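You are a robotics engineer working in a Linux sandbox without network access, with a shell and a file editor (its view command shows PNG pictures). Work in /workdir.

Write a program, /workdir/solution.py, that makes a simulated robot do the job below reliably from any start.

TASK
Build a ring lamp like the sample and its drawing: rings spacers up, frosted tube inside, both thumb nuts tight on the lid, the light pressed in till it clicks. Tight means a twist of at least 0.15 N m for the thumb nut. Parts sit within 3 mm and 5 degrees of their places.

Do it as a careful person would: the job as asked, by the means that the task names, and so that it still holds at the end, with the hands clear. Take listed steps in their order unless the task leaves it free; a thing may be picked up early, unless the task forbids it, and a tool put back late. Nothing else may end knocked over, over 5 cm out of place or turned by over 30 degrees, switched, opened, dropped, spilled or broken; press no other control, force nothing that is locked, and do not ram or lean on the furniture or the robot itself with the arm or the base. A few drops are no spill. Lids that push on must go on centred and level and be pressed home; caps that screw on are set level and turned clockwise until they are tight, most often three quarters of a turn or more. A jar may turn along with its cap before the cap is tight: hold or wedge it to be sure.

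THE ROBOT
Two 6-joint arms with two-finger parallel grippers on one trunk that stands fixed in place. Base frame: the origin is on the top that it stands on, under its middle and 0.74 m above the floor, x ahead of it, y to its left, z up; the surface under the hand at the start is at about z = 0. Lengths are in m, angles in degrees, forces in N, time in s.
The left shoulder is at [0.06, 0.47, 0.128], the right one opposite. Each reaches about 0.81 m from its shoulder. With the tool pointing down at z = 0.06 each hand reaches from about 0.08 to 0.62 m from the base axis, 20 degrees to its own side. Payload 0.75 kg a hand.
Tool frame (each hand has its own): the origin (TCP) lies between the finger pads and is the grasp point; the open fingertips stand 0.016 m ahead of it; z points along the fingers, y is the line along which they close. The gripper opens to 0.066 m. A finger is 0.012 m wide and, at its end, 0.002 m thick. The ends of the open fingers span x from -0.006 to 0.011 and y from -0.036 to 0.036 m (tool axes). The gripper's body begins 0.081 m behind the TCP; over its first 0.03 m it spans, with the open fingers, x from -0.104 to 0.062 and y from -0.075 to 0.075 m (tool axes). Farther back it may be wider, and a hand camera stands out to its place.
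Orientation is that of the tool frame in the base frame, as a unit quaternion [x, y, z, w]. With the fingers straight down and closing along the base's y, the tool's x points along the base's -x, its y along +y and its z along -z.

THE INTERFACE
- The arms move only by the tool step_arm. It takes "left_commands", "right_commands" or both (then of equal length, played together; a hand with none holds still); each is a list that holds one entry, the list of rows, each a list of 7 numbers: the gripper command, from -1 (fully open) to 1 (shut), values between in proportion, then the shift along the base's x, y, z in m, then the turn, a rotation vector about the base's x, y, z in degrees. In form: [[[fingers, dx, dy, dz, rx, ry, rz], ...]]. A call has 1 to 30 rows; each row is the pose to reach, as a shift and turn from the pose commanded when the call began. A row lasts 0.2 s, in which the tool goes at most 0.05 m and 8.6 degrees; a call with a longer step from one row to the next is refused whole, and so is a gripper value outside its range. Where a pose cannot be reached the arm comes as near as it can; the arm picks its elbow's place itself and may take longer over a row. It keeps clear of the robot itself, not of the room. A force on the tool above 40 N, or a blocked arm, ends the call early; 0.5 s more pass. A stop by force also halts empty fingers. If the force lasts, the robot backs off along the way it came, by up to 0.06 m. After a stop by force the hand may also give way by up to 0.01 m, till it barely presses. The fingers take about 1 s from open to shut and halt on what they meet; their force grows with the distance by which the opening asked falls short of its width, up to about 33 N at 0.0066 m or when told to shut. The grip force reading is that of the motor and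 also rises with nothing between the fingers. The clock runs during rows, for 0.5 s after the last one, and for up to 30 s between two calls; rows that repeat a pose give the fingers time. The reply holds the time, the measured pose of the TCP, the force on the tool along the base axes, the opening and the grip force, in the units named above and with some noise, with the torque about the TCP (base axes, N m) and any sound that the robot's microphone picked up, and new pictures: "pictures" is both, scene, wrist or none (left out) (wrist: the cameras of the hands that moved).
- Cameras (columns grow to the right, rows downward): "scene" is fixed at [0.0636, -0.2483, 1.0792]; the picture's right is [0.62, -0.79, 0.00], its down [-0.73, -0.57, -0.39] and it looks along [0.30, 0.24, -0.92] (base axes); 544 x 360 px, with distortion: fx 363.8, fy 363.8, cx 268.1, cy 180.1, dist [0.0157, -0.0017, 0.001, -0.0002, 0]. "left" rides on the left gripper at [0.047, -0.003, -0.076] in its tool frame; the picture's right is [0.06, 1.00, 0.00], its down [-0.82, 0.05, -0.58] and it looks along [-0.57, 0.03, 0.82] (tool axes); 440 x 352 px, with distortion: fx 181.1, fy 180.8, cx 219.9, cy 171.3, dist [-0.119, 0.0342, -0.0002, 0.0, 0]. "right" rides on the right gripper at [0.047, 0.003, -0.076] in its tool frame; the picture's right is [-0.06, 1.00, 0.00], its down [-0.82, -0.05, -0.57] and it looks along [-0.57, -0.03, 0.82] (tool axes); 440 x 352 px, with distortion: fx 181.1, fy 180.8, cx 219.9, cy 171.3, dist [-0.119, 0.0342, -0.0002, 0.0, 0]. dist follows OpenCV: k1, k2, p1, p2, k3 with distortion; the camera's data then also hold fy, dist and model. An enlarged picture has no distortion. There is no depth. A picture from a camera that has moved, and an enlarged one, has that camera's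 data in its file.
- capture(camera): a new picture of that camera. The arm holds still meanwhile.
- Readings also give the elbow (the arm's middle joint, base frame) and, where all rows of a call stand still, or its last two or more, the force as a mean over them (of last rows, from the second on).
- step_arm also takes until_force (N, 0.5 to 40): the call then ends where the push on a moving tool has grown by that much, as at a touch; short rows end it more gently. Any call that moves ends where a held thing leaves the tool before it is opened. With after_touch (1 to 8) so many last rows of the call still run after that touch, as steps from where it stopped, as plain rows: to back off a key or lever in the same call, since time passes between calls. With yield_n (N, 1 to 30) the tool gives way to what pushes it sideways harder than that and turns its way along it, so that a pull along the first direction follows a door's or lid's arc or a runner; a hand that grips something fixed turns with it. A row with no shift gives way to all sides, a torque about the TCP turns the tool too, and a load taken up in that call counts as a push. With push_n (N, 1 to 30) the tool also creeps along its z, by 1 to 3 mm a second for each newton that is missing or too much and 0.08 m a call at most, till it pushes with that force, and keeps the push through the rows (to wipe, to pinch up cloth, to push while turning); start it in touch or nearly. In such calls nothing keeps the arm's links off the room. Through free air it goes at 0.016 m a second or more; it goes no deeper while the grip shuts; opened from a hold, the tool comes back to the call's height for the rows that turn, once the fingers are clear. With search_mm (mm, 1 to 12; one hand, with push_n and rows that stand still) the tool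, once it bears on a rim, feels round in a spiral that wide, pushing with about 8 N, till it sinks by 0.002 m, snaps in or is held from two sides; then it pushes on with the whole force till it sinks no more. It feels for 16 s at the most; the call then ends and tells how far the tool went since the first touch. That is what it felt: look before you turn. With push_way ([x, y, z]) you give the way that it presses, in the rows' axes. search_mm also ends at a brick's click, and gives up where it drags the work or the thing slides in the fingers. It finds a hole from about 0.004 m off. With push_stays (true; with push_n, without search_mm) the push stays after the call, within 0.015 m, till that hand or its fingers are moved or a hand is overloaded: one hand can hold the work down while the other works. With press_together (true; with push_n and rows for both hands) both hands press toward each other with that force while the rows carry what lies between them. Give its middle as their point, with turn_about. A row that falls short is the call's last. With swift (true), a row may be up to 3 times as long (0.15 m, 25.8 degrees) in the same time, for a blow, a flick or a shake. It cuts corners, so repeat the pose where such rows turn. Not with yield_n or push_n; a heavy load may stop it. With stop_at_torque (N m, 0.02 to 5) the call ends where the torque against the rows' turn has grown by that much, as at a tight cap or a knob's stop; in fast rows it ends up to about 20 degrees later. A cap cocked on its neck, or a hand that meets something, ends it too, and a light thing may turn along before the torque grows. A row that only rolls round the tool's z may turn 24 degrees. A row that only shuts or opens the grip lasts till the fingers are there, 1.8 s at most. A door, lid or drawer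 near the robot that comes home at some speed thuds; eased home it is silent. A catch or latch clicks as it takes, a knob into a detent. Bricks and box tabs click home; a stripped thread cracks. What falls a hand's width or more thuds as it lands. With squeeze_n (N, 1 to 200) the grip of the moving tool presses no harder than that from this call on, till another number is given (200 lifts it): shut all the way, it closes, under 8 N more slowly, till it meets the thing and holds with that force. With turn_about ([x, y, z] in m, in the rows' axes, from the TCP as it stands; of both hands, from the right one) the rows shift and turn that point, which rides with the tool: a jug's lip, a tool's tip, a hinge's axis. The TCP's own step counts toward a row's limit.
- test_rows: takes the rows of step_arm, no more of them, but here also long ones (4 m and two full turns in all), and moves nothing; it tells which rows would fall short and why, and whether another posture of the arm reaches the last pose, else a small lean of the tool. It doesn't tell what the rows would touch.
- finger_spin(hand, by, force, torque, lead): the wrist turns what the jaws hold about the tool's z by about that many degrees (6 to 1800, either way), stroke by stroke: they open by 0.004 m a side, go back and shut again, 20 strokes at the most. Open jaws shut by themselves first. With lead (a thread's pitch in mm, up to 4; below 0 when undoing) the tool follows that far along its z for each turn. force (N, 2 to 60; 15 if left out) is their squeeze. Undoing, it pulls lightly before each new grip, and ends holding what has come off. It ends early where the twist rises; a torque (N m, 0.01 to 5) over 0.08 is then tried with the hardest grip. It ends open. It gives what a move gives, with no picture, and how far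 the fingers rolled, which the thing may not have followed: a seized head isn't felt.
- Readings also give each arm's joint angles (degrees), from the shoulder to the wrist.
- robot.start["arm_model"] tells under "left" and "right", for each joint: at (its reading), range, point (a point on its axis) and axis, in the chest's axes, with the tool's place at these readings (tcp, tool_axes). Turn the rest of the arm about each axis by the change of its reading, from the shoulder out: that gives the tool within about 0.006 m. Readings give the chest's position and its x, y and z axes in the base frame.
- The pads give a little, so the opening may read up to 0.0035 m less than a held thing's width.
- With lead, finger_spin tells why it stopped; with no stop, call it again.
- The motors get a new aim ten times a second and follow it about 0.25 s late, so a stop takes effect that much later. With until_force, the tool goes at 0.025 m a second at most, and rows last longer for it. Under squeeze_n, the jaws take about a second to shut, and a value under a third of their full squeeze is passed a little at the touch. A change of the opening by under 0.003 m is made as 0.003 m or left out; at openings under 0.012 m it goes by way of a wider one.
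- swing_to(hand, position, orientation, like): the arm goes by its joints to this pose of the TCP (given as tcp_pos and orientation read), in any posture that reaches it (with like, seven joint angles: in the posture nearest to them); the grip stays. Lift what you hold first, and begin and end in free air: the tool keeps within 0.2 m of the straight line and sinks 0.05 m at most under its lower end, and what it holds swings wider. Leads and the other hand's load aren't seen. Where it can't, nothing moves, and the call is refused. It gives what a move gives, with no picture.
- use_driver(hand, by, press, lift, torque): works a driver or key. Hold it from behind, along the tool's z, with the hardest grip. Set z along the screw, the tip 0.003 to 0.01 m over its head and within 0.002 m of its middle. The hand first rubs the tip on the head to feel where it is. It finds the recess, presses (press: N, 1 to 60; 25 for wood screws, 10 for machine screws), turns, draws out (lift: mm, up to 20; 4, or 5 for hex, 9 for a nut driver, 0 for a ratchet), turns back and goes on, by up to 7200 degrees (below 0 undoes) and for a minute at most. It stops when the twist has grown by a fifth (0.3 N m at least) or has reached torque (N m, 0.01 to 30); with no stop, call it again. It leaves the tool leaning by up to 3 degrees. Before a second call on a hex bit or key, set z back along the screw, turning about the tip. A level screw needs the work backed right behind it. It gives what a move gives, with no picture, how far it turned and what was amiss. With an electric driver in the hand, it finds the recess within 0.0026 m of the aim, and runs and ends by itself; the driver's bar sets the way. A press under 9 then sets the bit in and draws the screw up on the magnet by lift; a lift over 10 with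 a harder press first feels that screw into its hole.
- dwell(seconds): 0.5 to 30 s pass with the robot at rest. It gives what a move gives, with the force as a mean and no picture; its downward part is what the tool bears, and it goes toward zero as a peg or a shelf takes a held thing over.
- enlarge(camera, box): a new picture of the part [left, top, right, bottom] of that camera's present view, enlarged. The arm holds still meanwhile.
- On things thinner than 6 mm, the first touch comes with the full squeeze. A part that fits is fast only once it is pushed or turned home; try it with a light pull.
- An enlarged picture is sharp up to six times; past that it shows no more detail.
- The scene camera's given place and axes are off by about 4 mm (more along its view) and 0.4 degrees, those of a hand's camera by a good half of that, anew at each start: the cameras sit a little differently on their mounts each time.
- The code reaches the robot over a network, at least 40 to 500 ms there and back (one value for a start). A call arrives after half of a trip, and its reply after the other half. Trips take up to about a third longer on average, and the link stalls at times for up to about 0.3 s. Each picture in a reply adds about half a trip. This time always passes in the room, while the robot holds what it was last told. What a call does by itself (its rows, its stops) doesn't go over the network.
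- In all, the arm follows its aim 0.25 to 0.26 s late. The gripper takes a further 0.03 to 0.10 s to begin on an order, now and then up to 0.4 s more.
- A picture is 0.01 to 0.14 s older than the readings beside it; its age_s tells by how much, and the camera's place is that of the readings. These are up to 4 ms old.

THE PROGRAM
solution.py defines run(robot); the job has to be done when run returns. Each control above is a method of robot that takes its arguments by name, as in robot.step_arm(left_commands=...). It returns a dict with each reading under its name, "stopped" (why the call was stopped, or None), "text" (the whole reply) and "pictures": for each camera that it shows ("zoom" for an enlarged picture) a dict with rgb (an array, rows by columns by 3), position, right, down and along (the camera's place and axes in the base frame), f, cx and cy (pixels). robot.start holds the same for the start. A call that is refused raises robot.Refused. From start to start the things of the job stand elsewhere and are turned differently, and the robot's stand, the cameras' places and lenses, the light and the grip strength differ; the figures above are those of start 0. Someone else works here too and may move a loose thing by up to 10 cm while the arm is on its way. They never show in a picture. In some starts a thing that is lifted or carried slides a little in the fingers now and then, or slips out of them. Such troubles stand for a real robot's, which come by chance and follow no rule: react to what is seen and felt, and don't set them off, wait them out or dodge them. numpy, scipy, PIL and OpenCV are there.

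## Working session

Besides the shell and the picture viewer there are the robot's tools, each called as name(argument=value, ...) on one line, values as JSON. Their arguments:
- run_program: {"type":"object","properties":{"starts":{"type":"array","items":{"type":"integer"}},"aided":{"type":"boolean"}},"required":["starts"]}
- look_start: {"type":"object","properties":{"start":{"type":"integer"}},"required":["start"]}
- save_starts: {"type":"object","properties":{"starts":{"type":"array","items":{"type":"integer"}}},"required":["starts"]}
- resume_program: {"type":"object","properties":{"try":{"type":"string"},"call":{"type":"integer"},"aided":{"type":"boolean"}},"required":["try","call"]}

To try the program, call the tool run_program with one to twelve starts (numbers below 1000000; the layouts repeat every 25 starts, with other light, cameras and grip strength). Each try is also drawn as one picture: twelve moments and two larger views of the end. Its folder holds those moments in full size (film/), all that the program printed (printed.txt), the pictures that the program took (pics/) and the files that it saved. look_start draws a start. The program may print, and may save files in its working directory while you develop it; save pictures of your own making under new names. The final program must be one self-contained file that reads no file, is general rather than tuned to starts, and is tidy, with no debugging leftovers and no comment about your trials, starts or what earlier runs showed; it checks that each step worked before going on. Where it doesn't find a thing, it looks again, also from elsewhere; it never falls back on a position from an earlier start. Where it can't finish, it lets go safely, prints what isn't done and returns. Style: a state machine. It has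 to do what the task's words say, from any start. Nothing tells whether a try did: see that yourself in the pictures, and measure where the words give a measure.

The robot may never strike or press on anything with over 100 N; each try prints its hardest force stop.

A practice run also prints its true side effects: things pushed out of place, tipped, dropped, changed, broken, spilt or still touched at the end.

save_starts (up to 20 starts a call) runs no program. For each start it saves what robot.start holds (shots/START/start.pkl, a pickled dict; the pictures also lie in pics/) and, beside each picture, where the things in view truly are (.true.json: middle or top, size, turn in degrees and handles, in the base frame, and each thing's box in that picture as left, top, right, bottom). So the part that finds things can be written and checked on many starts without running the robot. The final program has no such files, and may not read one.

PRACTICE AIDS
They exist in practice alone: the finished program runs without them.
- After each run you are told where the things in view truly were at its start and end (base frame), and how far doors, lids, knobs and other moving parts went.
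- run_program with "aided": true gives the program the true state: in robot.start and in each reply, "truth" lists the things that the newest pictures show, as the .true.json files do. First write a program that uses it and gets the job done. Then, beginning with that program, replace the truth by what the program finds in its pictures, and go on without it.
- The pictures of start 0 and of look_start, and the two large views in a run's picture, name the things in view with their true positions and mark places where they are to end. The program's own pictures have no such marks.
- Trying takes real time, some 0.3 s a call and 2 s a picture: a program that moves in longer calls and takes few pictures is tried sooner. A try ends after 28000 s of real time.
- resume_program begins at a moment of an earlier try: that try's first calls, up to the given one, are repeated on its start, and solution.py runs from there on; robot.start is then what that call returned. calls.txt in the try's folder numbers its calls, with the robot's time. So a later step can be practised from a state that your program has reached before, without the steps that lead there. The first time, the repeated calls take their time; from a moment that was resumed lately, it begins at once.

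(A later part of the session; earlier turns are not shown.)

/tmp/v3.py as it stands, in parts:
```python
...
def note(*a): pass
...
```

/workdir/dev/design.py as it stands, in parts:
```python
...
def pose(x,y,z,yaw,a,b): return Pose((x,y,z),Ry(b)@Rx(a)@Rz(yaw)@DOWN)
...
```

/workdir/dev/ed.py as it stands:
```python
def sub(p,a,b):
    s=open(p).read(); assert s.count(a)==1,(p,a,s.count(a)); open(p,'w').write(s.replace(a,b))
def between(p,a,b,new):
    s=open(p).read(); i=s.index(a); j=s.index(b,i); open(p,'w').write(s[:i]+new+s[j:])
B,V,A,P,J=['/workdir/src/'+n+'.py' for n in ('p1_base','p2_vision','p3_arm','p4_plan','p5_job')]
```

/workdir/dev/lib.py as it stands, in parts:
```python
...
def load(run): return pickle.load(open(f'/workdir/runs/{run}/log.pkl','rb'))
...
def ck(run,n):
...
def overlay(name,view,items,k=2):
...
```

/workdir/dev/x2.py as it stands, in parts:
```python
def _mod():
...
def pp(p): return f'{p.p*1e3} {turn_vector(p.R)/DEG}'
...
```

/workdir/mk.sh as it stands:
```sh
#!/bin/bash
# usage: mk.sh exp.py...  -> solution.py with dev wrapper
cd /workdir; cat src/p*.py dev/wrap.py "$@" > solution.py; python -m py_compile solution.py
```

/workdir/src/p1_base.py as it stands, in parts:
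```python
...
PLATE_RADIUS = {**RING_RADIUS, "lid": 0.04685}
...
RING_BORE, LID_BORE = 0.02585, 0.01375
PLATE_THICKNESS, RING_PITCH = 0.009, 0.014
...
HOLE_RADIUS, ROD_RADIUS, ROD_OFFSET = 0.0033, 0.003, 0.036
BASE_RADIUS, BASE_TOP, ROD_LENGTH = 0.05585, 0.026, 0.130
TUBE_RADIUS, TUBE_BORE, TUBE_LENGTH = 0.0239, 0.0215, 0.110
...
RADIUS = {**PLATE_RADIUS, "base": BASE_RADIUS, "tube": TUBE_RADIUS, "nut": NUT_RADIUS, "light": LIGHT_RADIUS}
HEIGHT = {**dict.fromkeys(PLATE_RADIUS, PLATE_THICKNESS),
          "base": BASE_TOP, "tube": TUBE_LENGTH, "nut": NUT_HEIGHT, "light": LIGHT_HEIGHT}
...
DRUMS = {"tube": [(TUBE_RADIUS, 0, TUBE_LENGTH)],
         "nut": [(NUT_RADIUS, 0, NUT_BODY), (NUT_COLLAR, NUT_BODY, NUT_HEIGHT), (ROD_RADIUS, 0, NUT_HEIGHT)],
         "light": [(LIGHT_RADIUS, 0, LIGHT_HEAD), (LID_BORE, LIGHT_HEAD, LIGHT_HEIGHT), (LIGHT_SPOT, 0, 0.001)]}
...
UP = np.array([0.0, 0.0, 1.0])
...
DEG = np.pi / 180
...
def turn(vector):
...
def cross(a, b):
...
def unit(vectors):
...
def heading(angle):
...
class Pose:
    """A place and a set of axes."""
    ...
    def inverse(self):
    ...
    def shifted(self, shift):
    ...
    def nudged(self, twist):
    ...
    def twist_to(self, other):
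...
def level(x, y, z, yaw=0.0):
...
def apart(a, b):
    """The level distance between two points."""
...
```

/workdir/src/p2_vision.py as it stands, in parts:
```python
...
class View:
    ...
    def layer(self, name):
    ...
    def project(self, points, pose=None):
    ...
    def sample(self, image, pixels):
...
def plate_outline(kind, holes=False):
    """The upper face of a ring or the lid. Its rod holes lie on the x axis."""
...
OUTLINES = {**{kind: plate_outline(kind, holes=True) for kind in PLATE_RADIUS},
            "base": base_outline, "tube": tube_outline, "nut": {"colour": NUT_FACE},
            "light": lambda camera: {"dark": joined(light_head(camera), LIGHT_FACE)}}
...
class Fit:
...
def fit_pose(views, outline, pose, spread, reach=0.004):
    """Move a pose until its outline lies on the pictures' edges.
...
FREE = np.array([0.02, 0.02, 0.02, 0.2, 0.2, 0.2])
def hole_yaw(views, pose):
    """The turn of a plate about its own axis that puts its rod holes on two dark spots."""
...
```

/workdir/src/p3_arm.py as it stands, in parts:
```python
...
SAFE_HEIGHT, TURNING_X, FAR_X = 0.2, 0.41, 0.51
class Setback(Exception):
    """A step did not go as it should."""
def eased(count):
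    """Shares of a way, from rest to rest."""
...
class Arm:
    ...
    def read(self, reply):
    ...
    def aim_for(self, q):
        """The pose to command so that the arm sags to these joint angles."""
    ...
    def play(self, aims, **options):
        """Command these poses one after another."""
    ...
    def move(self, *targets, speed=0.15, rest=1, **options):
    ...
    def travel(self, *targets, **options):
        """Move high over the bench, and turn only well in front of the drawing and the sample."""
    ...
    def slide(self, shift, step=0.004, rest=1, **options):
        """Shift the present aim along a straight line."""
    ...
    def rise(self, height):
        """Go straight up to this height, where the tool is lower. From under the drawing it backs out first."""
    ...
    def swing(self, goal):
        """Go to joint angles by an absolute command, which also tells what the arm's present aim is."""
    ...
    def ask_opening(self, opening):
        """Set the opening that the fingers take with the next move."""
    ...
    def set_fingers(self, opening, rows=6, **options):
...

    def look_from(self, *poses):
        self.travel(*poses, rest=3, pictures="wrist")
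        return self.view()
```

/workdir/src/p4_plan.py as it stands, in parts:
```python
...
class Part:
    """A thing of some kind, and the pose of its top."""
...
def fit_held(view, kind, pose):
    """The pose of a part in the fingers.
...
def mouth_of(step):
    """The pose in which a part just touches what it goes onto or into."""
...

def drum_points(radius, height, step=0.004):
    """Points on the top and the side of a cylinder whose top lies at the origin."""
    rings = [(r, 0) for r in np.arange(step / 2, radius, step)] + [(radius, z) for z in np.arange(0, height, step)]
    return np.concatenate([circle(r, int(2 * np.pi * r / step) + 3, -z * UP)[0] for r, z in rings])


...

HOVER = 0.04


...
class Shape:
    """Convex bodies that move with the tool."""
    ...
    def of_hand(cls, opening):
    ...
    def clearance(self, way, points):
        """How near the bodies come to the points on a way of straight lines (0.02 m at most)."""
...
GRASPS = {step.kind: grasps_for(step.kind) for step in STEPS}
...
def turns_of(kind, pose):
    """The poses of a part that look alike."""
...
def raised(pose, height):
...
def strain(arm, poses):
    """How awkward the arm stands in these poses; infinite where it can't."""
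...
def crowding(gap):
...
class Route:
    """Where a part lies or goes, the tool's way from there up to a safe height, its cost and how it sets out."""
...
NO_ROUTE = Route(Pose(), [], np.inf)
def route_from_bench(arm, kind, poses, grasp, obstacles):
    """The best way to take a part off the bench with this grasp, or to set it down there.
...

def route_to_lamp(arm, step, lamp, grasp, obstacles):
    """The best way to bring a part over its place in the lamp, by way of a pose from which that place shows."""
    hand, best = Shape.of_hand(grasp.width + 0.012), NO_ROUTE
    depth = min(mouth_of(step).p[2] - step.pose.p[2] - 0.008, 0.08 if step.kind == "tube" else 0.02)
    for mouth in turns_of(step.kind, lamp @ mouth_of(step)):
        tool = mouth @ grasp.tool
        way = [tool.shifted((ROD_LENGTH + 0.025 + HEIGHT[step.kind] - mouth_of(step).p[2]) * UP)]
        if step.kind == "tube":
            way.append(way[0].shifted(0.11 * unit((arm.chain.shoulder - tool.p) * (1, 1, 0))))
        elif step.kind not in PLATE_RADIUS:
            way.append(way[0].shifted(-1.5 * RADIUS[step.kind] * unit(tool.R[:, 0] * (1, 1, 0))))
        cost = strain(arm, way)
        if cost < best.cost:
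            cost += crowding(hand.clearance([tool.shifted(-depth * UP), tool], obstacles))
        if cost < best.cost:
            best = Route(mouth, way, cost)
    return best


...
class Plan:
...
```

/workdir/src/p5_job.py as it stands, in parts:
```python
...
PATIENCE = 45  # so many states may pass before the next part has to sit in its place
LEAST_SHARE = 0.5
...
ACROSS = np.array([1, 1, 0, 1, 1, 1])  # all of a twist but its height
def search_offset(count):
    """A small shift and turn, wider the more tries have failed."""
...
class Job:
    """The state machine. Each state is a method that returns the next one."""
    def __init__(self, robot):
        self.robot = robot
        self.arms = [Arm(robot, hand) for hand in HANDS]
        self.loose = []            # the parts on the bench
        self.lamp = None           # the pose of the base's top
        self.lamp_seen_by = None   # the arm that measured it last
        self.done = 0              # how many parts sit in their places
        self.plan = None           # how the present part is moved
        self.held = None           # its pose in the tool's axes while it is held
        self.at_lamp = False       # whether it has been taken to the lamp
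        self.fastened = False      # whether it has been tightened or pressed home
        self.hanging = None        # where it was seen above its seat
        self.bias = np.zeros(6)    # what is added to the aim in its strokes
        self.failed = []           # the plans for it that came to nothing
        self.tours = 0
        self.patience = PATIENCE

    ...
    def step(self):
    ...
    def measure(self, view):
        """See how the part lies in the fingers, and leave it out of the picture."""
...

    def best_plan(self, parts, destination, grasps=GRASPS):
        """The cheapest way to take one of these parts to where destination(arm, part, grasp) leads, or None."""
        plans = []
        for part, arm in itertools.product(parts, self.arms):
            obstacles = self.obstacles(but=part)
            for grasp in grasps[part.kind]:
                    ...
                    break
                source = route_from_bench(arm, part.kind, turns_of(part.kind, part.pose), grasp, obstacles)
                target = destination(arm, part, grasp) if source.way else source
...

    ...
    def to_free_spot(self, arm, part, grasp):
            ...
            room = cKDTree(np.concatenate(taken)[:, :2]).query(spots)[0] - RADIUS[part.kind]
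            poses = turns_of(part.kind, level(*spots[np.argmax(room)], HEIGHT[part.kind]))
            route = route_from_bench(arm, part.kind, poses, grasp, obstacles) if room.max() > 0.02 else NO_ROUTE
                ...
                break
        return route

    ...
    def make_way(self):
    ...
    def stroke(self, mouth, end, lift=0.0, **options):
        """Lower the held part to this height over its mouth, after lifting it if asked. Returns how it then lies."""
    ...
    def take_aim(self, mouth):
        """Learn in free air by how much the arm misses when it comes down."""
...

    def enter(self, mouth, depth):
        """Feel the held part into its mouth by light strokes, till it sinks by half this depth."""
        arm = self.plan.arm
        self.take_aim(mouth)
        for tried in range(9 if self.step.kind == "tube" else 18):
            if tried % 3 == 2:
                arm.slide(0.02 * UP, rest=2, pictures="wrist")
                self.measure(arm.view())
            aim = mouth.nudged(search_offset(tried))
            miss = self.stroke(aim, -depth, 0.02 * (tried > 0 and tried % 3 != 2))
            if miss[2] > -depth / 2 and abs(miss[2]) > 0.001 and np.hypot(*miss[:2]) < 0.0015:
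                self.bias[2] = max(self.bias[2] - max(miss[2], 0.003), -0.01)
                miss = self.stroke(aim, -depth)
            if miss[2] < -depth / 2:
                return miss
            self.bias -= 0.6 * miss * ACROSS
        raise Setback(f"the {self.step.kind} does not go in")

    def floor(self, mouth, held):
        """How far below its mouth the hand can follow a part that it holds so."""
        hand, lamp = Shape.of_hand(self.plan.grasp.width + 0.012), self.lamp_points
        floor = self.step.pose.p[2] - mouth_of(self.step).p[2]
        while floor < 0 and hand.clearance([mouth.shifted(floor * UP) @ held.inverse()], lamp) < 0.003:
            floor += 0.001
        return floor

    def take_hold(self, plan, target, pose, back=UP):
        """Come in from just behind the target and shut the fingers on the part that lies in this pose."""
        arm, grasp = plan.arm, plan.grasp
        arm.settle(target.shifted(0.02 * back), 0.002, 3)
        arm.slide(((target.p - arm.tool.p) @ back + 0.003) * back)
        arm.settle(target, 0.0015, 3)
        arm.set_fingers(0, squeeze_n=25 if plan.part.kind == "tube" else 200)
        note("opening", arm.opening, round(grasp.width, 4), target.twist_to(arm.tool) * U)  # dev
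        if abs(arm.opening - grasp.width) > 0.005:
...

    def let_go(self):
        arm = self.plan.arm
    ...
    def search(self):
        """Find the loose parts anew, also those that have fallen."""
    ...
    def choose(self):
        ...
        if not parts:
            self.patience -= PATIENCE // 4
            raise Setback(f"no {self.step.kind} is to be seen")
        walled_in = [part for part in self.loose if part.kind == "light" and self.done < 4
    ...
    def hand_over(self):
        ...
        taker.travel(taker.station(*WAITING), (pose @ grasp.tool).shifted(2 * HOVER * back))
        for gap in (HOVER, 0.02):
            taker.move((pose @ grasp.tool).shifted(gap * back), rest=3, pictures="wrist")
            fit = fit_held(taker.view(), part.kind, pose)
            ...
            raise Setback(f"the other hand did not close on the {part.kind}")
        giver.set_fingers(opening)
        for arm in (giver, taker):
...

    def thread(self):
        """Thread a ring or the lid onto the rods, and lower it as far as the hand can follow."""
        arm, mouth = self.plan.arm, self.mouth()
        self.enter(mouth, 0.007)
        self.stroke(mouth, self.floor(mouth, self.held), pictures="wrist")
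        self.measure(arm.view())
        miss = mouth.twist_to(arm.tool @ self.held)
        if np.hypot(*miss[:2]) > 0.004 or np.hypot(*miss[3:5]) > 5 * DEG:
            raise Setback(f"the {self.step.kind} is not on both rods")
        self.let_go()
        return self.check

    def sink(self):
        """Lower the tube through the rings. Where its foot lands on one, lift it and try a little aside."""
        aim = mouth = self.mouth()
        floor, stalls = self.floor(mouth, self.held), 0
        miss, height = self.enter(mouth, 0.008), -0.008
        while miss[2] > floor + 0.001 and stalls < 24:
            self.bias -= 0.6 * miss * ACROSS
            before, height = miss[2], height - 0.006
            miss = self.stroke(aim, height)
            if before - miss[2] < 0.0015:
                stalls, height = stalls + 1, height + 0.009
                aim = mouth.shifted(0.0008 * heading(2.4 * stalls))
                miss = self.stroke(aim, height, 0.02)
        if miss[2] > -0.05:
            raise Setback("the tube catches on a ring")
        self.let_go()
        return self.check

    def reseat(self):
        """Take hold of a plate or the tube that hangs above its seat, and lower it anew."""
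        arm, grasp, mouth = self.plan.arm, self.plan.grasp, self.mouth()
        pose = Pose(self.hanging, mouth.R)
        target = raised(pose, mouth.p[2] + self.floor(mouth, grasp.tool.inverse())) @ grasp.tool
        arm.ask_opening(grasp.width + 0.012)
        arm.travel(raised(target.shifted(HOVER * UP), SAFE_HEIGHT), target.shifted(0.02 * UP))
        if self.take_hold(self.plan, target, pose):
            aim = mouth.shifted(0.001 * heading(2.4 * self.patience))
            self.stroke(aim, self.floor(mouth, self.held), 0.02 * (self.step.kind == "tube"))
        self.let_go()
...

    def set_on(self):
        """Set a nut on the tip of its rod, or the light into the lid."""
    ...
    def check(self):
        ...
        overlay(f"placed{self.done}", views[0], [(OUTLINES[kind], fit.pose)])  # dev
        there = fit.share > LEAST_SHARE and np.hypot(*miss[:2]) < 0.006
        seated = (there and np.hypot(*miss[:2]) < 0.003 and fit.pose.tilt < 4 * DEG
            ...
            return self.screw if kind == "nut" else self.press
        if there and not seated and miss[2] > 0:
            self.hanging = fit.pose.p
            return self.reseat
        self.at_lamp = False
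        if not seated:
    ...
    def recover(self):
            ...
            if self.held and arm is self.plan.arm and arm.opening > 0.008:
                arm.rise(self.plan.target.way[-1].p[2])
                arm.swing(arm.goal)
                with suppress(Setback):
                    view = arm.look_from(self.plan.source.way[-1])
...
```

```bash
cd /workdir; awk '/^\[86\]/{f=1} /^\[160\]/{f=0} f' runs/050_start42/notes.txt | grep -v " seen " | cut -c1-170 | head -32; echo; awk '/step 0 thread/{f=1} /step 0 check/{f=0} f' runs/050_start44/notes.txt | cut -c1-150; echo; awk '/step 0 thread/{f=1} /step 0 check/{f=0} f' runs/050_start43/notes.txt | cut -c1-150; cat > dev/s2.py <<'E'
exec(open('/workdir/dev/lib.py').read())
L=load('050_start48')
for n in range(268,384):
    t=[x for x in L[n][2].get('truth',[]) if 'tube' in x['name']]
    if t and L[n][2].get('pictures'): print(n,L[n][0],t[0]['centre'],t[0]['tilt'],t[0].get('yaw'))
print(t)
L=load('050_start41')
for n in range(212,219): r=L[n][2]; print(n,r['time'],r['left_tcp_pos'],r['left_wrist_force'],r['left_gripper_width'],r.get('heard'))
E
python dev/s2.py; R=runs/050_start42; ls $R | grep -E "^o00(8|9)|^o010"
```

```text
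[86] t=337 step 1 bring
    stop stopped in row 5 (left hand): the held thing left the tool; the commanded pose is now the measured one
    SETBACK the left arm stopped: stopped in row 5 (left hand): the held thing left the tool; the commanded pose is now the measured one
[88] t=345 step 1 recover
[95] t=360 step 1 check
    lamp [ 0.01  3.98  0.    0.   -0.   -0.38] 0.23 143 [([0.329, 0.021, 0.078], -93.0, 0)] -93.0
    lamp [ 0.06  0.07  0.   -0.   -0.   -0.19] 0.45 198 [([0.329, 0.021, 0.078], -93.0, 0)] -92.8
    lamp [ 0.16  3.94 -0.    0.   -0.   -0.65] 0.22 138 [([0.329, 0.021, 0.078], -93.0, 0)] -93.3
    lamp [ 0.06  0.07 -0.    0.   -0.   -0.21] 0.44 196 [([0.329, 0.021, 0.078], -93.0, 0)] -92.8
    placed [  0.54   4.26 116.12   0.02   0.81   0.  ] 0.81 189
[97] t=371 step 1 reseat
    opening 0.0267 0.028 [-0.08  0.17 -0.17  0.24 -0.07 -0.05]
    stop stopped in row 27 (left hand): the force on the tool passed its limit at 44 N (the readings are from after the stop); the commanded pose is now the measured one
    SETBACK the left arm stopped: stopped in row 27 (left hand): the force on the tool passed its limit at 44 N (the readings are from after the stop); the commanded pose
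[104] t=422 step 1 recover
    in hand [-2.08  0.64  3.88  2.62  8.    3.38] 0.21 20
[117] t=454 step 1 search
[157] t=630 step 1 choose
    plan right medium [39.84  0.    8.  ] [ 127.28 -127.28   -0.  ] [0.32 0.02 0.16] [0.   0.   0.25]
[157] t=630 step 1 inspect
    lamp [-0.11  0.5   0.   -0.   -0.    0.09] 0.68 310 [([0.329, 0.021, 0.078], -93.0, 0)] -92.7
[159] t=672 step 1 pick
    before [-0.08 -0.07  0.15 -0.01 -0.02  0.17] 0.76 98
    before [-0.04  0.08 -0.09 -0.02 -0.06  0.14] 0.82 103
    opening 0.0264 0.028 [-0.6   0.38 -0.64  0.18 -0.   -0.22]
[168] t=693 step 1 bring
    in hand [-0.03 -0.03  0.12 -0.04  0.05 -0.32] 0.79 79
[169] t=699 step 1 thread
    stroke 9.0 0 [ 3.29  0.43  5.46 -0.23  0.1  -0.17] [0. 0. 0. 0. 0. 0.] [5.9 9.5 2.5]
    stroke 9.0 14 [-0.78 -0.73  7.87 -0.34  0.21 -0.06] [-2.96 -0.38  3.19  0.21 -0.09  0.16] [ 7.5 11.6  3. ]
    stroke -7.0 0 [-0.58 -0.23 -9.86 -0.   -0.14  0.01] [-2.5   0.06  3.87  0.42 -0.21  0.19] [ 6.7 11.6  1.8]
    stroke -86.0 0 [ -0.34   0.61 -75.86   0.91  -0.7    0.21] [-2.5   0.06  3.87  0.42 -0.21  0.19] [1.5 1.4 1.6]

[128] t=607 step 0 thread
    stroke 9.0 0 [ 1.69 -1.04 10.55  0.06 -0.19  0.08] [0. 0. 0. 0. 0. 0.] [4.3 6.6 2.8]
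    stroke 9.0 14 [ 1.46  0.18  9.23  0.18 -0.17 -0.03] [-1.52  0.93 -1.4  -0.05  0.17 -0.07] [4.1 7.1 2.8]
    stroke -7.0 0 [ 1.    0.63 -1.87  0.67 -0.46 -0.17] [-2.39  0.83 -1.53 -0.16  0.27 -0.06] [5.2 7.4 7. ]
    stroke -7.0 0 [ 0.92  0.75 -3.59  0.8  -0.57 -0.17] [-2.39  0.83 -4.53 -0.16  0.27 -0.06] [5.3 7.4 7.6]
    stroke -87.0 0 [  0.83   1.02 -80.94   0.77  -0.45  -0.31] [-2.39  0.83 -4.53 -0.16  0.27 -0.06] [1.6 0.5 2.1]
    in hand [-1.25 -0.65  6.97  2.69  0.2  -0.16] 0.68 54

[72] t=299 step 0 thread
    stroke 9.0 0 [ 3.   -1.47  5.19  0.27  0.35 -0.05] [0. 0. 0. 0. 0. 0.] [  8.3 -12.    3.9]
    stroke 9.0 14 [ 0.1   0.64  8.58 -0.17  0.08  0.06] [-2.7   1.33  3.43 -0.24 -0.31  0.04] [  8.1 -11.2   2.8]
    stroke -7.0 0 [ 0.87  0.55  0.6  -0.45 -0.74  0.08] [-2.76  0.94  3.68 -0.14 -0.36  0.01] [ 6.8 -9.9  6.1]
    stroke -7.0 20 [-1.04  0.49  1.48 -0.15 -0.15  0.08] [-3.28  0.61  3.68  0.13  0.08 -0.04] [ 5.3 -5.6  2.3]
    stroke -7.0 0 [-1.04  0.22 -3.22 -0.15 -0.15  0.08] [-3.28  0.61  0.68  0.13  0.08 -0.04] [ 5.7 -6.6  2.4]
    in hand [ 0.05 -0.01  0.13  0.02 -0.23  0.08] 0.71 70
    stroke -7.0 0 [-1.2  -0.39  0.4  -0.13 -0.38  0.14] [-2.66  0.48  0.68  0.23  0.17 -0.09] [ 1.7 -3.3  2.9]
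    stroke -7.0 20 [-3.18 -1.57  0.36 -0.27 -0.05  0.05] [-1.94  0.71  0.68  0.3   0.4  -0.17] [ 4.1 -9.1  9.3]
    stroke -7.0 20 [-2.18 -0.76  0.29 -0.16  0.08 -0.83] [-0.03  1.65  0.68  0.46  0.43 -0.2 ] [ 4.4 -7.8  7.9]
    in hand [-0.07  0.01  0.1   0.26  0.15  0.12] 0.69 68
    stroke -7.0 0 [-0.65 -0.72 -3.64  0.3   0.48 -0.52] [1.28 2.11 0.68 0.56 0.38 0.3 ] [ 4.  -7.6  3.2]
    stroke -89.0 0 [ -0.24  -0.86 -80.94  -0.57   0.06  -0.32] [1.28 2.11 0.68 0.56 0.38 0.3 ] [ 2.2 -2.9  2.8]
    in hand [ 0.1  -0.39 -0.82 -0.74 -0.41 -0.74] 0.53 52
268 step_arm [0.362, -0.396, 0.055] 0 -78.0
269 step_arm [0.362, -0.396, 0.055] 0 -78.0
270 step_arm [0.362, -0.396, 0.055] 0 -78.0
277 step_arm [0.269, -0.089, 0.236] 1 -133.0
357 step_arm [0.319, 0.012, 0.116] 4 -130.0
358 step_arm [0.319, 0.012, 0.116] 4 -130.0
371 step_arm [0.319, 0.01, 0.13] 6 -130.0
372 step_arm [0.319, 0.01, 0.13] 6 -130.0
382 step_arm [0.315, 0.0, 0.157] 15 -137.0
383 step_arm [0.314, 0.015, 0.155] 12 -128.0
[{'name': 'frosted tube', 'centre': [0.314, 0.015, 0.155], 'size': [0.048, 0.048, 0.11], 'yaw': -128.0, 'tilt': 12, 'foot_top_z': [0.096, 0.215]}]
212 894.0 [0.3762, 0.0251, 0.1884] [1.3, -1.6, 0.8] 0.0407 None
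213 896.7 [0.3733, 0.0237, 0.1786] [1.7, -2.3, 2.6] 0.0407 None
214 898.9 [0.3741, 0.0212, 0.1695] [4.7, -2.1, 9.9] 0.0407 None
215 901.9 [0.3727, 0.0239, 0.1658] [4.0, -2.6, 5.3] 0.0407 None
216 904.7 [0.3722, 0.0236, 0.1546] [1.3, 3.5, 16.4] 0.0414 None
217 907.9 [0.3713, 0.0242, 0.1884] [-0.3, -0.7, 0.6] 0.0 None
218 909.7 [0.3716, 0.0252, 0.1882] [-2.6, 3.4, -1.5] 0.0118 None
o0080_look1.jpg
o0097_lamp1_0.jpg
o0097_lamp1_1.jpg
o0097_placed1.jpg
o0108_held1.jpg
```

```bash
cd /workdir; for f in runs/0[345]*_start*/notes.txt; do grep -B1 -E "^\[.* reseat" $f | grep -v "^--" | paste - - | sed "s|^|$(basename $(dirname $f)) |" | cut -c1-150; done; echo; grep -h "placed" runs/04[268]*/notes.txt runs/050*/notes.txt | python -c "
import sys,re,numpy as np
v=np.array([[float(x) for x in re.search(r'\[(.*)\]',l).group(1).split()] for l in sys.stdin]); print(len(v)); print(np.percentile(abs(v),[50,90,97],axis=0).round(2))"; for f in runs/04[268]*_start*/notes.txt runs/050*_start*/notes.txt; do awk -v f=$(basename $(dirname $f)) '/^\[/{k=$5} k=="sink" && /stroke/{n++; if($3==20) s++; last=$0} END{if(s>1) print f, n, s, substr(last,1,70)}' $f; done
```

```text
042_start24     placed [-0.22 -0.31  5.21 -0.13 -0.06 -0.01] 0.71 164	[251] t=991 step 5 reseat
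042_start24     placed [ 0.06  0.1   5.08 -0.15 -0.11 -0.01] 0.73 171	[264] t=1035 step 5 reseat
042_start24     placed [-0.02 -0.06  5.04 -0.21 -0.11 -0.01] 0.74 171	[276] t=1076 step 5 reseat
042_start24     placed [ 0.03 -0.01  4.83 -0.04 -0.13 -0.  ] 0.69 161	[289] t=1116 step 5 reseat
042_start24     placed [ 0.06 -0.11  4.84 -0.25 -0.23 -0.01] 0.74 172	[301] t=1153 step 5 reseat
042_start24     placed [ 0.01  0.32  4.76 -0.2  -0.23 -0.  ] 0.74 172	[314] t=1191 step 5 reseat
042_start24     placed [-0.6   0.26  4.9   0.01 -0.09 -0.  ] 0.71 165	[328] t=1234 step 5 reseat
042_start24     placed [ 0.    0.07  4.61  0.01 -0.15  0.  ] 0.7 161	[342] t=1278 step 5 reseat
042_start24     placed [-0.5   0.04  4.99 -0.11 -0.18 -0.01] 0.76 176	[353] t=1315 step 5 reseat
042_start24     placed [-0.02 -0.03  4.77 -0.12 -0.17 -0.  ] 0.67 156	[365] t=1355 step 5 reseat
042_start24     placed [ 0.06  0.08  4.84 -0.08 -0.08 -0.  ] 0.73 169	[378] t=1397 step 5 reseat
042_start24     placed [ 0.02  0.06  4.84 -0.06 -0.21 -0.01] 0.74 173	[391] t=1436 step 5 reseat
042_start24     placed [ 0.04  0.07  4.75 -0.04 -0.11 -0.01] 0.7 164	[404] t=1474 step 5 reseat
042_start24     placed [-0.49  0.01  4.91 -0.19 -0.09 -0.  ] 0.75 173	[418] t=1514 step 5 reseat
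042_start24     placed [ 0.09  0.29  4.53 -0.   -0.18 -0.01] 0.72 168	[432] t=1558 step 5 reseat
046_start27     placed [-2.45 -1.33  8.47  0.   -0.    0.  ] 0.89 85	[351] t=1228 step 8 reseat
046_start27     placed [-2.79 -1.18  8.07 -0.   -0.    0.  ] 0.81 78	[366] t=1275 step 8 reseat
050_start41     placed [ 1.46  3.43 69.25  8.83 -1.88 -0.01] 0.69 134	[226] t=933 step 4 reseat
050_start41     placed [ 3.05  3.26 67.85  9.16  4.21 -0.  ] 0.71 135	[239] t=1002 step 4 reseat
050_start41     placed [ 4.82  2.96 66.79  9.82  7.77 -0.01] 0.74 140	[250] t=1069 step 4 reseat
050_start42     placed [  0.54   4.26 116.12   0.02   0.81   0.  ] 0.81 189	[97] t=371 step 1 reseat
050_start48     placed [-4.76  0.8  36.52 -0.   -0.    0.  ] 0.68 65	[358] t=1161 step 8 reseat
050_start48     placed [-5.12 -2.98 49.03  0.   -0.    0.  ] 0.54 52	[372] t=1229 step 8 reseat

412
[[0.16 0.16 0.43 0.06 0.07 0.  ]
 [0.57 0.71 2.09 0.24 0.3  0.01]
 [1.23 1.25 7.13 0.41 0.52 0.01]]
042_start11 24 2     stroke -104.0 0 [ -1.06  -0.84 -91.17  -0.09   0.19   0.08] [ 1.83
042_start18 29 4     stroke -104.0 0 [  0.6    0.08 -90.18  -0.16   0.1   -0.05] [-1.9 
042_start20 23 2     stroke -98.0 0 [  0.73   0.53 -84.41  -0.27  -0.08   0.12] [-1.39 
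042_start22 33 6     stroke -98.0 0 [ -0.07   0.25 -85.05  -0.12   0.07  -0.02] [-0.71 
046_start26 24 2     stroke -104.0 0 [  0.64  -0.01 -90.95  -0.06  -0.26  -0.04] [ 1.18
046_start27 24 2     stroke -104.0 0 [  0.68   0.72 -89.13  -0.04  -0.01  -0.32] [-0.01
046_start28 24 2     stroke -104.0 0 [  0.35  -0.48 -91.53  -0.1    0.1   -0.26] [-0.3 
046_start31 31 5     stroke -101.0 0 [ -0.11  -0.05 -86.66   0.03  -0.02   0.1 ] [ 0.76
048_start33 29 5     stroke -98.0 0 [  1.36  -0.09 -88.18  -0.09   0.03  -0.25] [ 1.32 
048_start37 45 10     stroke -110.0 0 [ -0.07  -0.14 -97.64  -0.15  -0.05  -0.05] [ 0.63
048_start39 25 4     stroke -101.0 0 [ -0.69   0.67 -85.96  -0.19  -0.12   0.51] [-4.05
048_start40 24 2     stroke -104.0 0 [  0.83   0.19 -88.5   -0.12  -0.11  -0.02] [-0.53
050_start43 33 6     stroke -98.0 0 [  0.13   0.12 -85.26   0.28   0.13  -0.02] [-0.43 
050_start44 24 2     stroke -104.0 0 [ -0.46  -0.38 -89.85  -0.06   0.1   -0.25] [-0.55
050_start45 23 2     stroke -98.0 0 [  0.49  -0.35 -85.34  -0.05  -0.27  -0.01] [ 0.46 
050_start46 24 2     stroke -104.0 0 [  1.21  -0.23 -89.05   0.04  -0.17  -0.12] [ 1.68
050_start48 75 24     stroke -80.0 20 [  0.46  -0.61 -65.97   0.08   0.15  -0.03] [ 1.61
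```

```bash
cd /workdir; cp -r src dev/src_050; cat dev/l9.py | head -30; python - <<'E'
exec(open('/workdir/dev/ed.py').read())
sub(P,'''def drum_points(radius, height, step=0.004):''','''def fit_astray(views, step, lamp):
    """The pose of a plate that lies or hangs crookedly on the lamp. The places that look most like it are tried."""
    outline, seat = plate_outline(step.kind), lamp @ step.pose
    points, outward, _ = outline["glow"][:, ::3]

    def free(shifts):
        return shifts[..., 2] > 0.003 - 0.3 * np.hypot(shifts[..., 0], shifts[..., 1])

    shifts = np.mgrid[-0.08:0.081:0.008, -0.08:0.081:0.008, -0.016:0.19 - seat.p[2]:0.008].reshape(3, -1).T
    places, fits = seat.p + shifts[free(shifts) & (np.hypot(*shifts.T[:2]) < 0.081)], []
    for tip in [(0, 0, 0), *(tilt * DEG * heading(a * DEG) for tilt in (15, 30) for a in range(0, 360, 900 // tilt))]:
        scores = 0
        for view in views:
            on, off = (view.project(places[:, None] + (points + k * outward) @ turn(tip).T) for k in (-0.004, 0.004))
            drops = view.sample(view.layer("glow"), on) - view.sample(view.layer("glow"), off)
            scores += (np.tanh(drops / 20) * view.sample(view.clear, off)).sum(1)
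        fits += [fit_pose(views, outline, Pose(place, turn(tip)), FREE, 0.008) for place in places[np.argsort(-scores)[:5]]]
    return max(fits, key=lambda fit: fit.count * free(fit.pose.p - seat.p))


def drum_points(radius, height, step=0.004):''')
E
cat > dev/a1.py <<'E'
exec(open('/workdir/dev/lib.py').read())
def views_at(run,n):
    """the two views that a check starting at call n takes"""
    L=load(run); j=ck(run,n); arm=j.plan.arm; vs=[]
    for i in range(n+1,n+6):
        r=L[i][2]
        if r.get('pictures'):
            arm.read(r); vs.append(arm.view()); last=r
            if len(vs)==2: break
    return j,vs,last
if __name__=='__main__':
  for a in sys.argv[1:]:
    run,n=a.split(':'); n=int(n)
    j,vs,r=views_at(run,n); t=time.time()
    f=fit_astray(vs,j.step,j.lamp)
    print(a,j.step.kind,(f.pose.p*1e3).round(1),round(f.pose.tilt/DEG,1),round(f.share,2),f.count,'%.0fs'%(time.time()-t),
      [(x['centre'],x['tilt']) for x in r.get('truth',[]) if j.step.kind in x['name'] and apart(x['centre'],j.lamp.p)<0.13 and (x['tilt']>1 or apart(x['centre'],j.lamp.p)>0.003)])
    for i,v in enumerate(vs): overlay(f'a_{run}_{n}_{i}',v,[(plate_outline(j.step.kind),f.pose)])
E
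python dev/a1.py 050_start41:224 050_start41:259 050_start47:164 050_start42:95 050_start47:139 050_start41:192
```

```text
import sys; A=sys.argv[1:]; sys.argv=['x']; __name__='<run_path>'; exec(open('/workdir/dev/lib.py').read())
import os,re
def note(*a): pass
def check_views(run):
    L=load(run); txt=open(f'runs/{run}/notes.txt').read()
    out=[]
    for m in re.finditer(r'\[(\d+)\] t=\d+ step (\d+) (check|inspect)\n(?:    .*\n)*(?=\[(\d+)\])',txt):
        cks=sorted(int(f[3:7]) for f in os.listdir(f'runs/{run}') if f.startswith('ck_')); j=ck(run,max(c for c in cks if c<=int(m[1]))); views=[]; tb=None
        for n in range(int(m[1])+1,int(m[4])+1):
            r=L[n][2]
            for a in j.arms:
                if a.hand in r.get('pictures',{}): a.read(r); views.append(a.view())
            for t in r.get('truth',[]):
                if t['name']=='lamp base': tb=t
        out.append((int(m[1]),int(m[2]),m[3],j,views,tb))
    return out
if A:
    rng=np.random.default_rng(0)
    for run in A:
        for n,d,name,j,views,tb in check_views(run)[::(1 if 'start29' in run else 3)]:
            if 'start29' in run and not 400<n<500: continue
            steps=STEPS[:d+(name=='check')]
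            prior=j.lamp if 'start29' in run else j.lamp.shifted(rng.uniform(0.04,0.1)*heading(rng.uniform(0,7)))@level(0,0,0,rng.uniform(-60,60)*DEG)
            t0=time.time(); f=fit_lamp(views,steps,prior,True)
            print(run,n,d,name,(f.pose.p[:2]-tb['centre'][:2])*1e3 if tb else None,round((f.pose.yaw/DEG-180-tb['yaw']+90)%180-90,1) if tb else None,round(f.share,2),f.count,round(time.time()-t0),flush=True)
050_start41:224 widest [332.1  22.  160.1] 8.9 0.78 152 3s [([0.328, 0.023, 0.158], 9), ([0.324, 0.024, 0.075], 0)]
050_start41:259 widest [338.3  21.  156.9] 13.4 0.77 148 3s [([0.334, 0.022, 0.154], 13), ([0.324, 0.024, 0.075], 0)]
050_start47:164 widest [322.2 -47.9  87.6] 11.1 0.67 146 3s [([0.318, -0.052, 0.086], 11), ([0.325, 0.002, 0.075], 0)]
050_start42:95 medium [324.6  27.2 165.1] 0.8 0.82 190 4s [([0.33, 0.024, 0.163], 1)]
050_start47:139 widest [328.5   6.5  84.4] 21.0 0.26 58 4s [([0.325, 0.002, 0.075], 0)]
050_start41:192 widest [337.2   4.   79.1] 16.8 0.2 47 4s [([0.326, 0.02, 0.075], 0)]
```

```bash
cd /workdir; python - <<'E'
exec(open('/workdir/dev/ed.py').read())
sub(P,'''        fits += [fit_pose(views, outline, Pose(place, turn(tip)), FREE, 0.008) for place in places[np.argsort(-scores)[:5]]]
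    return max(fits, key=lambda fit: fit.count * free(fit.pose.p - seat.p))
''','''        fits += [fit_pose(views, outline, Pose(places[i], turn(tip)), FREE, 0.008) for i in np.argsort(-scores)[:5]]
    best = max(fits, key=lambda fit: fit.count * free(fit.pose.p - seat.p))
    return Fit(best.pose @ level(0, 0, 0, hole_yaw(views, best.pose)), best.share, best.count)
''')
sub(P,'''def route_to_lamp(arm,''','''def straightened(kind, pose):
    """The pose of a plate that is turned level about its highest point."""
    tipping = pose.tilt * unit(cross(pose.R[:, 2], UP))
    pivot = pose.p + RADIUS[kind] * unit(cross(tipping, pose.R[:, 2]))
    return Pose(pivot + 0.003 * UP, turn(tipping)) @ pose.shifted(-pivot)


def route_off_lamp(arm, kind, poses, grasp, obstacles):
    """The best way to take a plate that lies or hangs crookedly on the lamp, level it and lift it off the rods."""
    hand, best = Shape.of_hand(grasp.opening), NO_ROUTE
    for pose in poses:
        tool, flat = pose @ grasp.tool, straightened(kind, pose)
        top = raised(flat.shifted(0.02 * UP), BASE_TOP + CLEAR_HEIGHT + PLATE_THICKNESS) @ grasp.tool
        ways = [tool, tool.shifted(HOVER * pose.R[:, 2]), top], [flat @ grasp.tool, top]
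        cost = crowding(min(hand.clearance(way, obstacles) for way in ways))
        if cost < best.cost:
            cost += strain(arm, ways[0])
        if cost < best.cost:
            best = Route(pose, [top], cost)
    return best


def route_to_lamp(arm,''')
sub(P,'''HOVER = 0.04
''','''HOVER, CLEAR_HEIGHT = 0.04, ROD_LENGTH + 0.025
''')
sub(P,"(ROD_LENGTH + 0.025 + HEIGHT[step.kind] - mouth_of(step).p[2])","(CLEAR_HEIGHT + HEIGHT[step.kind] - mouth_of(step).p[2])")
sub(A,'''    def look_from(self, *poses):''','''    def look(self):
        self.play([self.aim], pictures="wrist")
        return self.view()

    def look_from(self, *poses):''')
sub(J,'''        self.hanging = None        # where it was seen above its seat
''','''        self.astray = None         # its pose where it was seen on the lamp, but not in its seat
''')
sub(J,'''    def best_plan(self, parts, destination, grasps=GRASPS):''','''    def best_plan(self, parts, destination, grasps=GRASPS, origin=route_from_bench):''')
sub(J,"source = route_from_bench(arm, part.kind, turns_of(part.kind, part.pose), grasp, obstacles)","source = origin(arm, part.kind, turns_of(part.kind, part.pose), grasp, obstacles)")
sub(J,"poses = turns_of(part.kind, level(*spots[np.argmax(room)], HEIGHT[part.kind]))","poses = [level(*spots[np.argmax(room)], HEIGHT[part.kind], angle * DEG) for angle in range(0, 360, 15)]")
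between(J,'''    def enter(self, mouth, depth):''','''    def floor(self, mouth, held):''','''    def enter(self, mouth, depth):
        """Feel the held part into its mouth by light strokes, till it sinks by half this depth."""
        arm = self.plan.arm
        self.take_aim(mouth)
        for tried in range(9 if self.step.kind == "tube" else 18):
            aim = mouth.nudged(search_offset(tried))
            miss = self.stroke(aim, -depth)
            if miss[2] > -depth / 2 and abs(miss[2]) > 0.001 and np.hypot(*miss[:2]) < 0.0015:
                self.bias[2] = max(self.bias[2] - max(miss[2], 0.003), -0.01)
                miss = self.stroke(aim, -depth)
            if miss[2] < -depth / 2 and (self.step.kind in DRUMS or self.on_both_rods(mouth)):
                return miss
            self.bias -= 0.6 * miss * ACROSS
            arm.slide(0.02 * UP, rest=2, pictures="wrist")
            self.measure(arm.view())
        raise Setback(f"the {self.step.kind} does not go in")

    def on_both_rods(self, mouth):
        """Whether both holes of the held plate are seen below the rods' tips. On one rod it turns in the fingers."""
        view = self.measure(self.plan.arm.look())
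        pose = mouth.inverse() @ view.tool @ self.held
        note("rods", Pose().twist_to(pose) * U)  # dev
        if np.hypot(*pose.p[:2]) > 0.004 or pose.tilt > 5 * DEG:
            raise Setback(f"the {self.step.kind} is not on both rods")
        return pose.p[2] + ROD_OFFSET * abs(pose.R[2, 0]) < -0.002

    def straighten(self):
        """Level the held plate, which frees it where it jams on a rod."""
        arm = self.plan.arm
        twist = arm.tool.twist_to(straightened(self.step.kind, arm.tool @ self.held) @ self.held.inverse())
        arm.play([arm.aim_for(arm.q).nudged(share * twist) for share in eased(10)])
        arm.goal = arm.q

''')
sub(J,'''    def let_go(self):''','''    def close_in(self, plan, pose):
        """Take a part that is not on the bench. The hand comes along its axis and looks at it twice on the way."""
        arm, back = plan.arm, pose.R[:, 2]
        for gap in (HOVER, 0.02):
            arm.move((pose @ plan.grasp.tool).shifted(gap * back), rest=3, pictures="wrist")
            fit = fit_held(arm.view(), plan.part.kind, pose)
            note("close", pose.twist_to(fit.pose) * U, round(fit.share, 2), fit.count, arm.force)  # dev
            overlay(f"close", arm.view(), [(OUTLINES[plan.part.kind], fit.pose)])  # dev
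            pose = fit.pose if fit.share > 0.4 else pose
        if not self.take_hold(plan, pose @ plan.grasp.tool, pose, back):
            raise Setback(f"the fingers did not close on the {plan.part.kind}")

    def let_go(self):''')
between(J,'''        for gap in (HOVER, 0.02):
            taker.move(''','''        giver.set_fingers(opening)''','''        self.close_in(Plan(taker, part, grasp, route, route, 0), pose)
''')
between(J,'''    def thread(self):''','''    def set_on(self):''','''    def thread(self):
        """Thread a ring or the lid onto the rods, and lower it as far as the hand can follow."""
        mouth = self.mouth()
        self.enter(mouth, 0.007)
        self.stroke(mouth, self.floor(mouth, self.held))
        if not self.on_both_rods(mouth):
            raise Setback(f"the {self.step.kind} does not slide down the rods")
        self.let_go()
        return self.check

    def retrieve(self):
        """Take a plate that lies or hangs crookedly on the lamp, and lift it off the rods."""
        plan = self.best_plan([Part(self.step.kind, self.astray)], self.to_free_spot, origin=route_off_lamp)
        if not plan:
            raise Setback(f"the {self.step.kind} lies on the lamp where no hand can take it")
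        note("plan", plan.arm.hand, plan.part.kind, pp(plan.grasp.tool), plan.target.pose.p, np.array([plan.grasp.cost, plan.source.cost, plan.target.cost]))  # dev
        arm, source = plan.arm, plan.source
        self.plan, plan.source, self.lamp_seen_by = plan, plan.target, None
        self.make_way()
        arm.ask_opening(plan.grasp.opening)
        arm.travel(*source.way)
        self.close_in(plan, source.pose)
        self.straighten()
        arm.rise(source.way[0].p[2])
        return self.shift

    def sink(self):
        """Lower the tube through the rings. Where its foot lands on one, lift it and try a little aside.

        Where that doesn't help, it is lifted out to be measured anew.
        """
        arm, mouth = self.plan.arm, self.mouth()
        aim, floor, stalls = mouth, self.floor(mouth, self.held), 0
        height = (arm.tool @ self.held).p[2] - mouth.p[2] + 0.003
        miss = self.enter(mouth, 0.008) if height > 0 else self.stroke(mouth, height, 0.012)
        height = deepest = min(height, -0.008)
        while miss[2] > floor + 0.001 and stalls < 6:
            self.bias -= 0.6 * miss * ACROSS
            before, height = miss[2], height - 0.006
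            miss = self.stroke(aim, height)
            if miss[2] < deepest - 0.004:
                deepest, stalls = miss[2], 0
            if before - miss[2] < 0.0015:
                stalls, height = stalls + 1, height + 0.009
                aim = mouth.shifted(0.0008 * np.sqrt(stalls) * heading(2.4 * stalls))
                miss = self.stroke(aim, height, 0.02)
        if deepest > floor + 0.008 < miss[2]:
            arm.rise(self.plan.target.way[0].p[2])
            return self.bring
        self.let_go()
        return self.check

    def reseat(self):
        """Take hold of the tube where it stands on the edge of a ring. Its top then leans away from that edge."""
        arm, grasp, mouth = self.plan.arm, self.plan.grasp, self.mouth()
        offset = (self.astray.p - mouth.p) * (1, 1, 0)
        lean = cross(UP, offset + (RING_BORE - TUBE_RADIUS) * unit(offset)) / TUBE_LENGTH
        pose = Pose(self.astray.p, turn(lean) @ mouth.R)
        target = raised(pose, mouth.p[2] + self.floor(mouth, grasp.tool.inverse())) @ grasp.tool
        arm.ask_opening(grasp.width + 0.012)
        arm.travel(raised(target.shifted(HOVER * UP), SAFE_HEIGHT), target.shifted(0.02 * UP))
        if not self.take_hold(self.plan, target, pose):
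            raise Setback("the fingers did not close on the tube")
        return self.sink

''')
sub(J,"there = fit.share > LEAST_SHARE and np.hypot(*miss[:2]) < 0.006","there = fit.share > LEAST_SHARE and np.hypot(*miss[:2]) < 0.01")
sub(J,'''        if there and not seated and miss[2] > 0:
            self.hanging = fit.pose.p
            return self.reseat
''','''        if there and kind == "tube" and not seated:
            self.astray = fit.pose
            return self.reseat
        if kind in PLATE_RADIUS and not seated:
            fit = fit_astray(views, self.step, self.lamp)
            note("astray", pp(self.lamp.inverse() @ fit.pose), round(fit.share, 2), fit.count)  # dev
            for i, v in enumerate(views): overlay(f"astray_{i}", v, [(OUTLINES[kind], fit.pose)])  # dev
            if fit.share > 0.42 and fit.count > 60:
                self.astray = fit.pose
                return self.retrieve
''')
sub(J,'''                arm.rise(self.plan.target.way[-1].p[2])
                arm.swing(arm.goal)
''','''                if self.at_lamp and self.step.kind in PLATE_RADIUS:
                    self.straighten()
                arm.rise(self.plan.target.way[-1].p[2])
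                arm.swing(arm.goal)
''')
sub(J,'''            self.patience -= PATIENCE // 4
''','''            self.patience, self.at_lamp = self.patience - PATIENCE // 4, bool(self.plan)
''')
E
grep -n "def hand_over" -A24 src/p5_job.py; cat dev/r.py; ls runs/050_start41/ck_* runs/050_start47/ck_* runs/050_start42/ck_* runs/050_start48/ck_* | xargs -n1 basename | tr '\n' ' '; sed -n 212,226p runs/050_start41/calls.txt | cut -c1-100
```

```text
444:    def hand_over(self):
445-        """Pass a part that is held from below to the other hand, which takes it by its top, crosswise."""
446-        giver, part, opening = self.plan.arm, self.plan.part, self.plan.grasp.opening
447-        taker = next(arm for arm in self.arms if arm is not giver)
448-        giver.travel(giver.station(*WAITING), *self.plan.target.way)
449-        options = [(grasp.cost + strain(taker, [pose @ grasp.tool]), pose, grasp)
450-                   for pose in turns_of(part.kind, giver.tool @ self.held) for grasp in GRASPS[part.kind]
451-                   if grasp.cost < 2 and abs((pose @ grasp.tool).R[:, 1] @ giver.tool.R[:, 1]) < 0.14]
452-        _, pose, grasp = min(options, key=lambda option: option[0])
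453-        back, route = pose.R[:, 2], self.to_free_spot(taker, part, grasp)
454-        if not route.way:
455-            raise Setback(f"there is no room to set the {part.kind} down")
456-        taker.ask_opening(grasp.opening)
457-        taker.travel(taker.station(*WAITING), (pose @ grasp.tool).shifted(2 * HOVER * back))
458-        self.close_in(Plan(taker, part, grasp, route, route, 0), pose)
459-        giver.set_fingers(opening)
460-        for arm in (giver, taker):
461-            arm.slide(2 * HOVER * back * (1 if arm is taker else -1))
462-            arm.travel(arm.station(*WAITING))
463-        self.make_way()
464-        return self.shift
465-
466-    def shift(self):
467-        """Set the part down on its free spot."""
468-        arm, route = self.plan.arm, self.plan.target
RESUME=("048_start34",93,"search")
_choose=Job.choose
def choose(self):
    if self.done==1: return None
    return _choose(self)
Job.choose=choose
ck_0042.pkl ck_0058.pkl ck_0062.pkl ck_0109.pkl ck_0119.pkl ck_0126.pkl ck_0128.pkl ck_0140.pkl ck_0147.pkl ck_0149.pkl ck_0158.pkl ck_0165.pkl ck_0167.pkl ck_0180.pkl ck_0192.pkl ck_0194.pkl ck_0209.pkl ck_0216.pkl ck_0217.pkl ck_0224.pkl ck_0236.pkl ck_0247.pkl ck_0259.pkl ck_0262.pkl ck_0308.pkl ck_0352.pkl ck_0396.pkl ck_0042.pkl ck_0057.pkl ck_0069.pkl ck_0076.pkl ck_0078.pkl ck_0086.pkl ck_0088.pkl ck_0095.pkl ck_0104.pkl ck_0157.pkl ck_0168.pkl ck_0175.pkl ck_0177.pkl ck_0190.pkl ck_0198.pkl ck_0200.pkl ck_0212.pkl ck_0219.pkl ck_0221.pkl ck_0234.pkl ck_0244.pkl ck_0246.pkl ck_0260.pkl ck_0308.pkl ck_0318.pkl ck_0325.pkl ck_0327.pkl ck_0339.pkl ck_0347.pkl ck_0349.pkl ck_0361.pkl ck_0368.pkl ck_0370.pkl ck_0380.pkl ck_0405.pkl ck_0408.pkl ck_0421.pkl ck_0429.pkl ck_0431.pkl ck_0439.pkl ck_0447.pkl ck_0589.pkl ck_0591.pkl ck_0606.pkl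 ck_0614.pkl ck_0746.pkl ck_0748.pkl ck_0756.pkl ck_0764.pkl ck_0775.pkl ck_0777.pkl ck_0042.pkl ck_0060.pkl ck_0071.pkl ck_0078.pkl ck_0080.pkl ck_0088.pkl ck_0098.pkl ck_0100.pkl ck_0111.pkl ck_0118.pkl ck_0120.pkl ck_0132.pkl ck_0139.pkl ck_0141.pkl ck_0154.pkl ck_0157.pkl ck_0164.pkl ck_0166.pkl ck_0212.pkl ck_0256.pkl ck_0300.pkl ck_0042.pkl ck_0059.pkl ck_0071.pkl ck_0078.pkl ck_0080.pkl ck_0088.pkl ck_0095.pkl ck_0097.pkl ck_0109.pkl ck_0116.pkl ck_0118.pkl ck_0126.pkl ck_0133.pkl ck_0135.pkl ck_0149.pkl ck_0156.pkl ck_0158.pkl ck_0167.pkl ck_0174.pkl ck_0176.pkl ck_0182.pkl ck_0229.pkl ck_0239.pkl ck_0246.pkl ck_0248.pkl ck_0259.pkl ck_0266.pkl ck_0268.pkl ck_0276.pkl ck_0355.pkl ck_0369.pkl ck_0380.pkl ck_0383.pkl ck_0429.pkl ck_0473.pkl ck_0517.pkl 212 894.0 s step_arm
213 896.7 s step_arm
214 898.9 s step_arm
215 901.9 s step_arm
216 904.7 s step_arm
217 907.9 s step_arm
218 909.7 s step_arm
219 911.1 s step_arm
220 912.2 s swing_to
221 918.0 s step_arm
222 919.0 s swing_to
223 920.6 s step_arm
224 921.6 s swing_to
225 927.0 s step_arm
226 932.6 s step_arm
```

```bash
cd /workdir; python - <<'E'
exec(open('/workdir/dev/ed.py').read())
sub(J,"if deepest > floor + 0.008 < miss[2]:","if min(deepest, miss[2]) > floor + 0.008:")
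E
cat > dev/r.py <<'E'
import glob as _g
def _find(robot):
    t=robot.start['time']; out=[]
    for f in sorted(_g.glob('/workdir/runs/0[4-9]*_start*/ck_*.pkl')):
        run,n=f.split('/')[-2],int(f[-8:-4])
        if run not in TRIES: continue
        L=open(f'/workdir/runs/{run}/calls.txt').read().split('\n')
        if any(l.split()[:1]==[str(n)] and abs(float(l.split()[1])-t)<0.11 for l in L): out.append((run,n))
    return out[0]
TRIES=['050_start41','050_start47','050_start42','050_start48']
_run=run; _choose=Job.choose; FIRST=[]
def choose(self):
    if self.done>FIRST[0]: return None
    return _choose(self)
Job.choose=choose
def run(robot):
    global RESUME
    RESUME=_find(robot); _mod(); FIRST.append(pickle.load(open(f'/workdir/runs/{RESUME[0]}/ck_{RESUME[1]:04d}.pkl','rb'))[0].done); print(RESUME)
    _run(robot)
E
./mk.sh dev/x2.py dev/r.py; for f in runs/04[268]*_start*/notes.txt runs/050*_start*/notes.txt; do awk '/^\[/{k=$4$5} k=="8check" && /placed/' $f; done | tr -d '[]' | awk '{print $4}' | sort -n | tr '\n' ' '
```

```text
0.36 0.42 0.56 0.59 0.62 0.67 0.69 0.7 0.7 0.71 0.74 0.75 0.77 0.81 0.82 0.94 0.99 1.05 1.05 1.05 1.1 1.14 1.18 1.2 1.26 1.31 1.89 1.91 8.07 8.47 36.52 49.03 110.28 
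```

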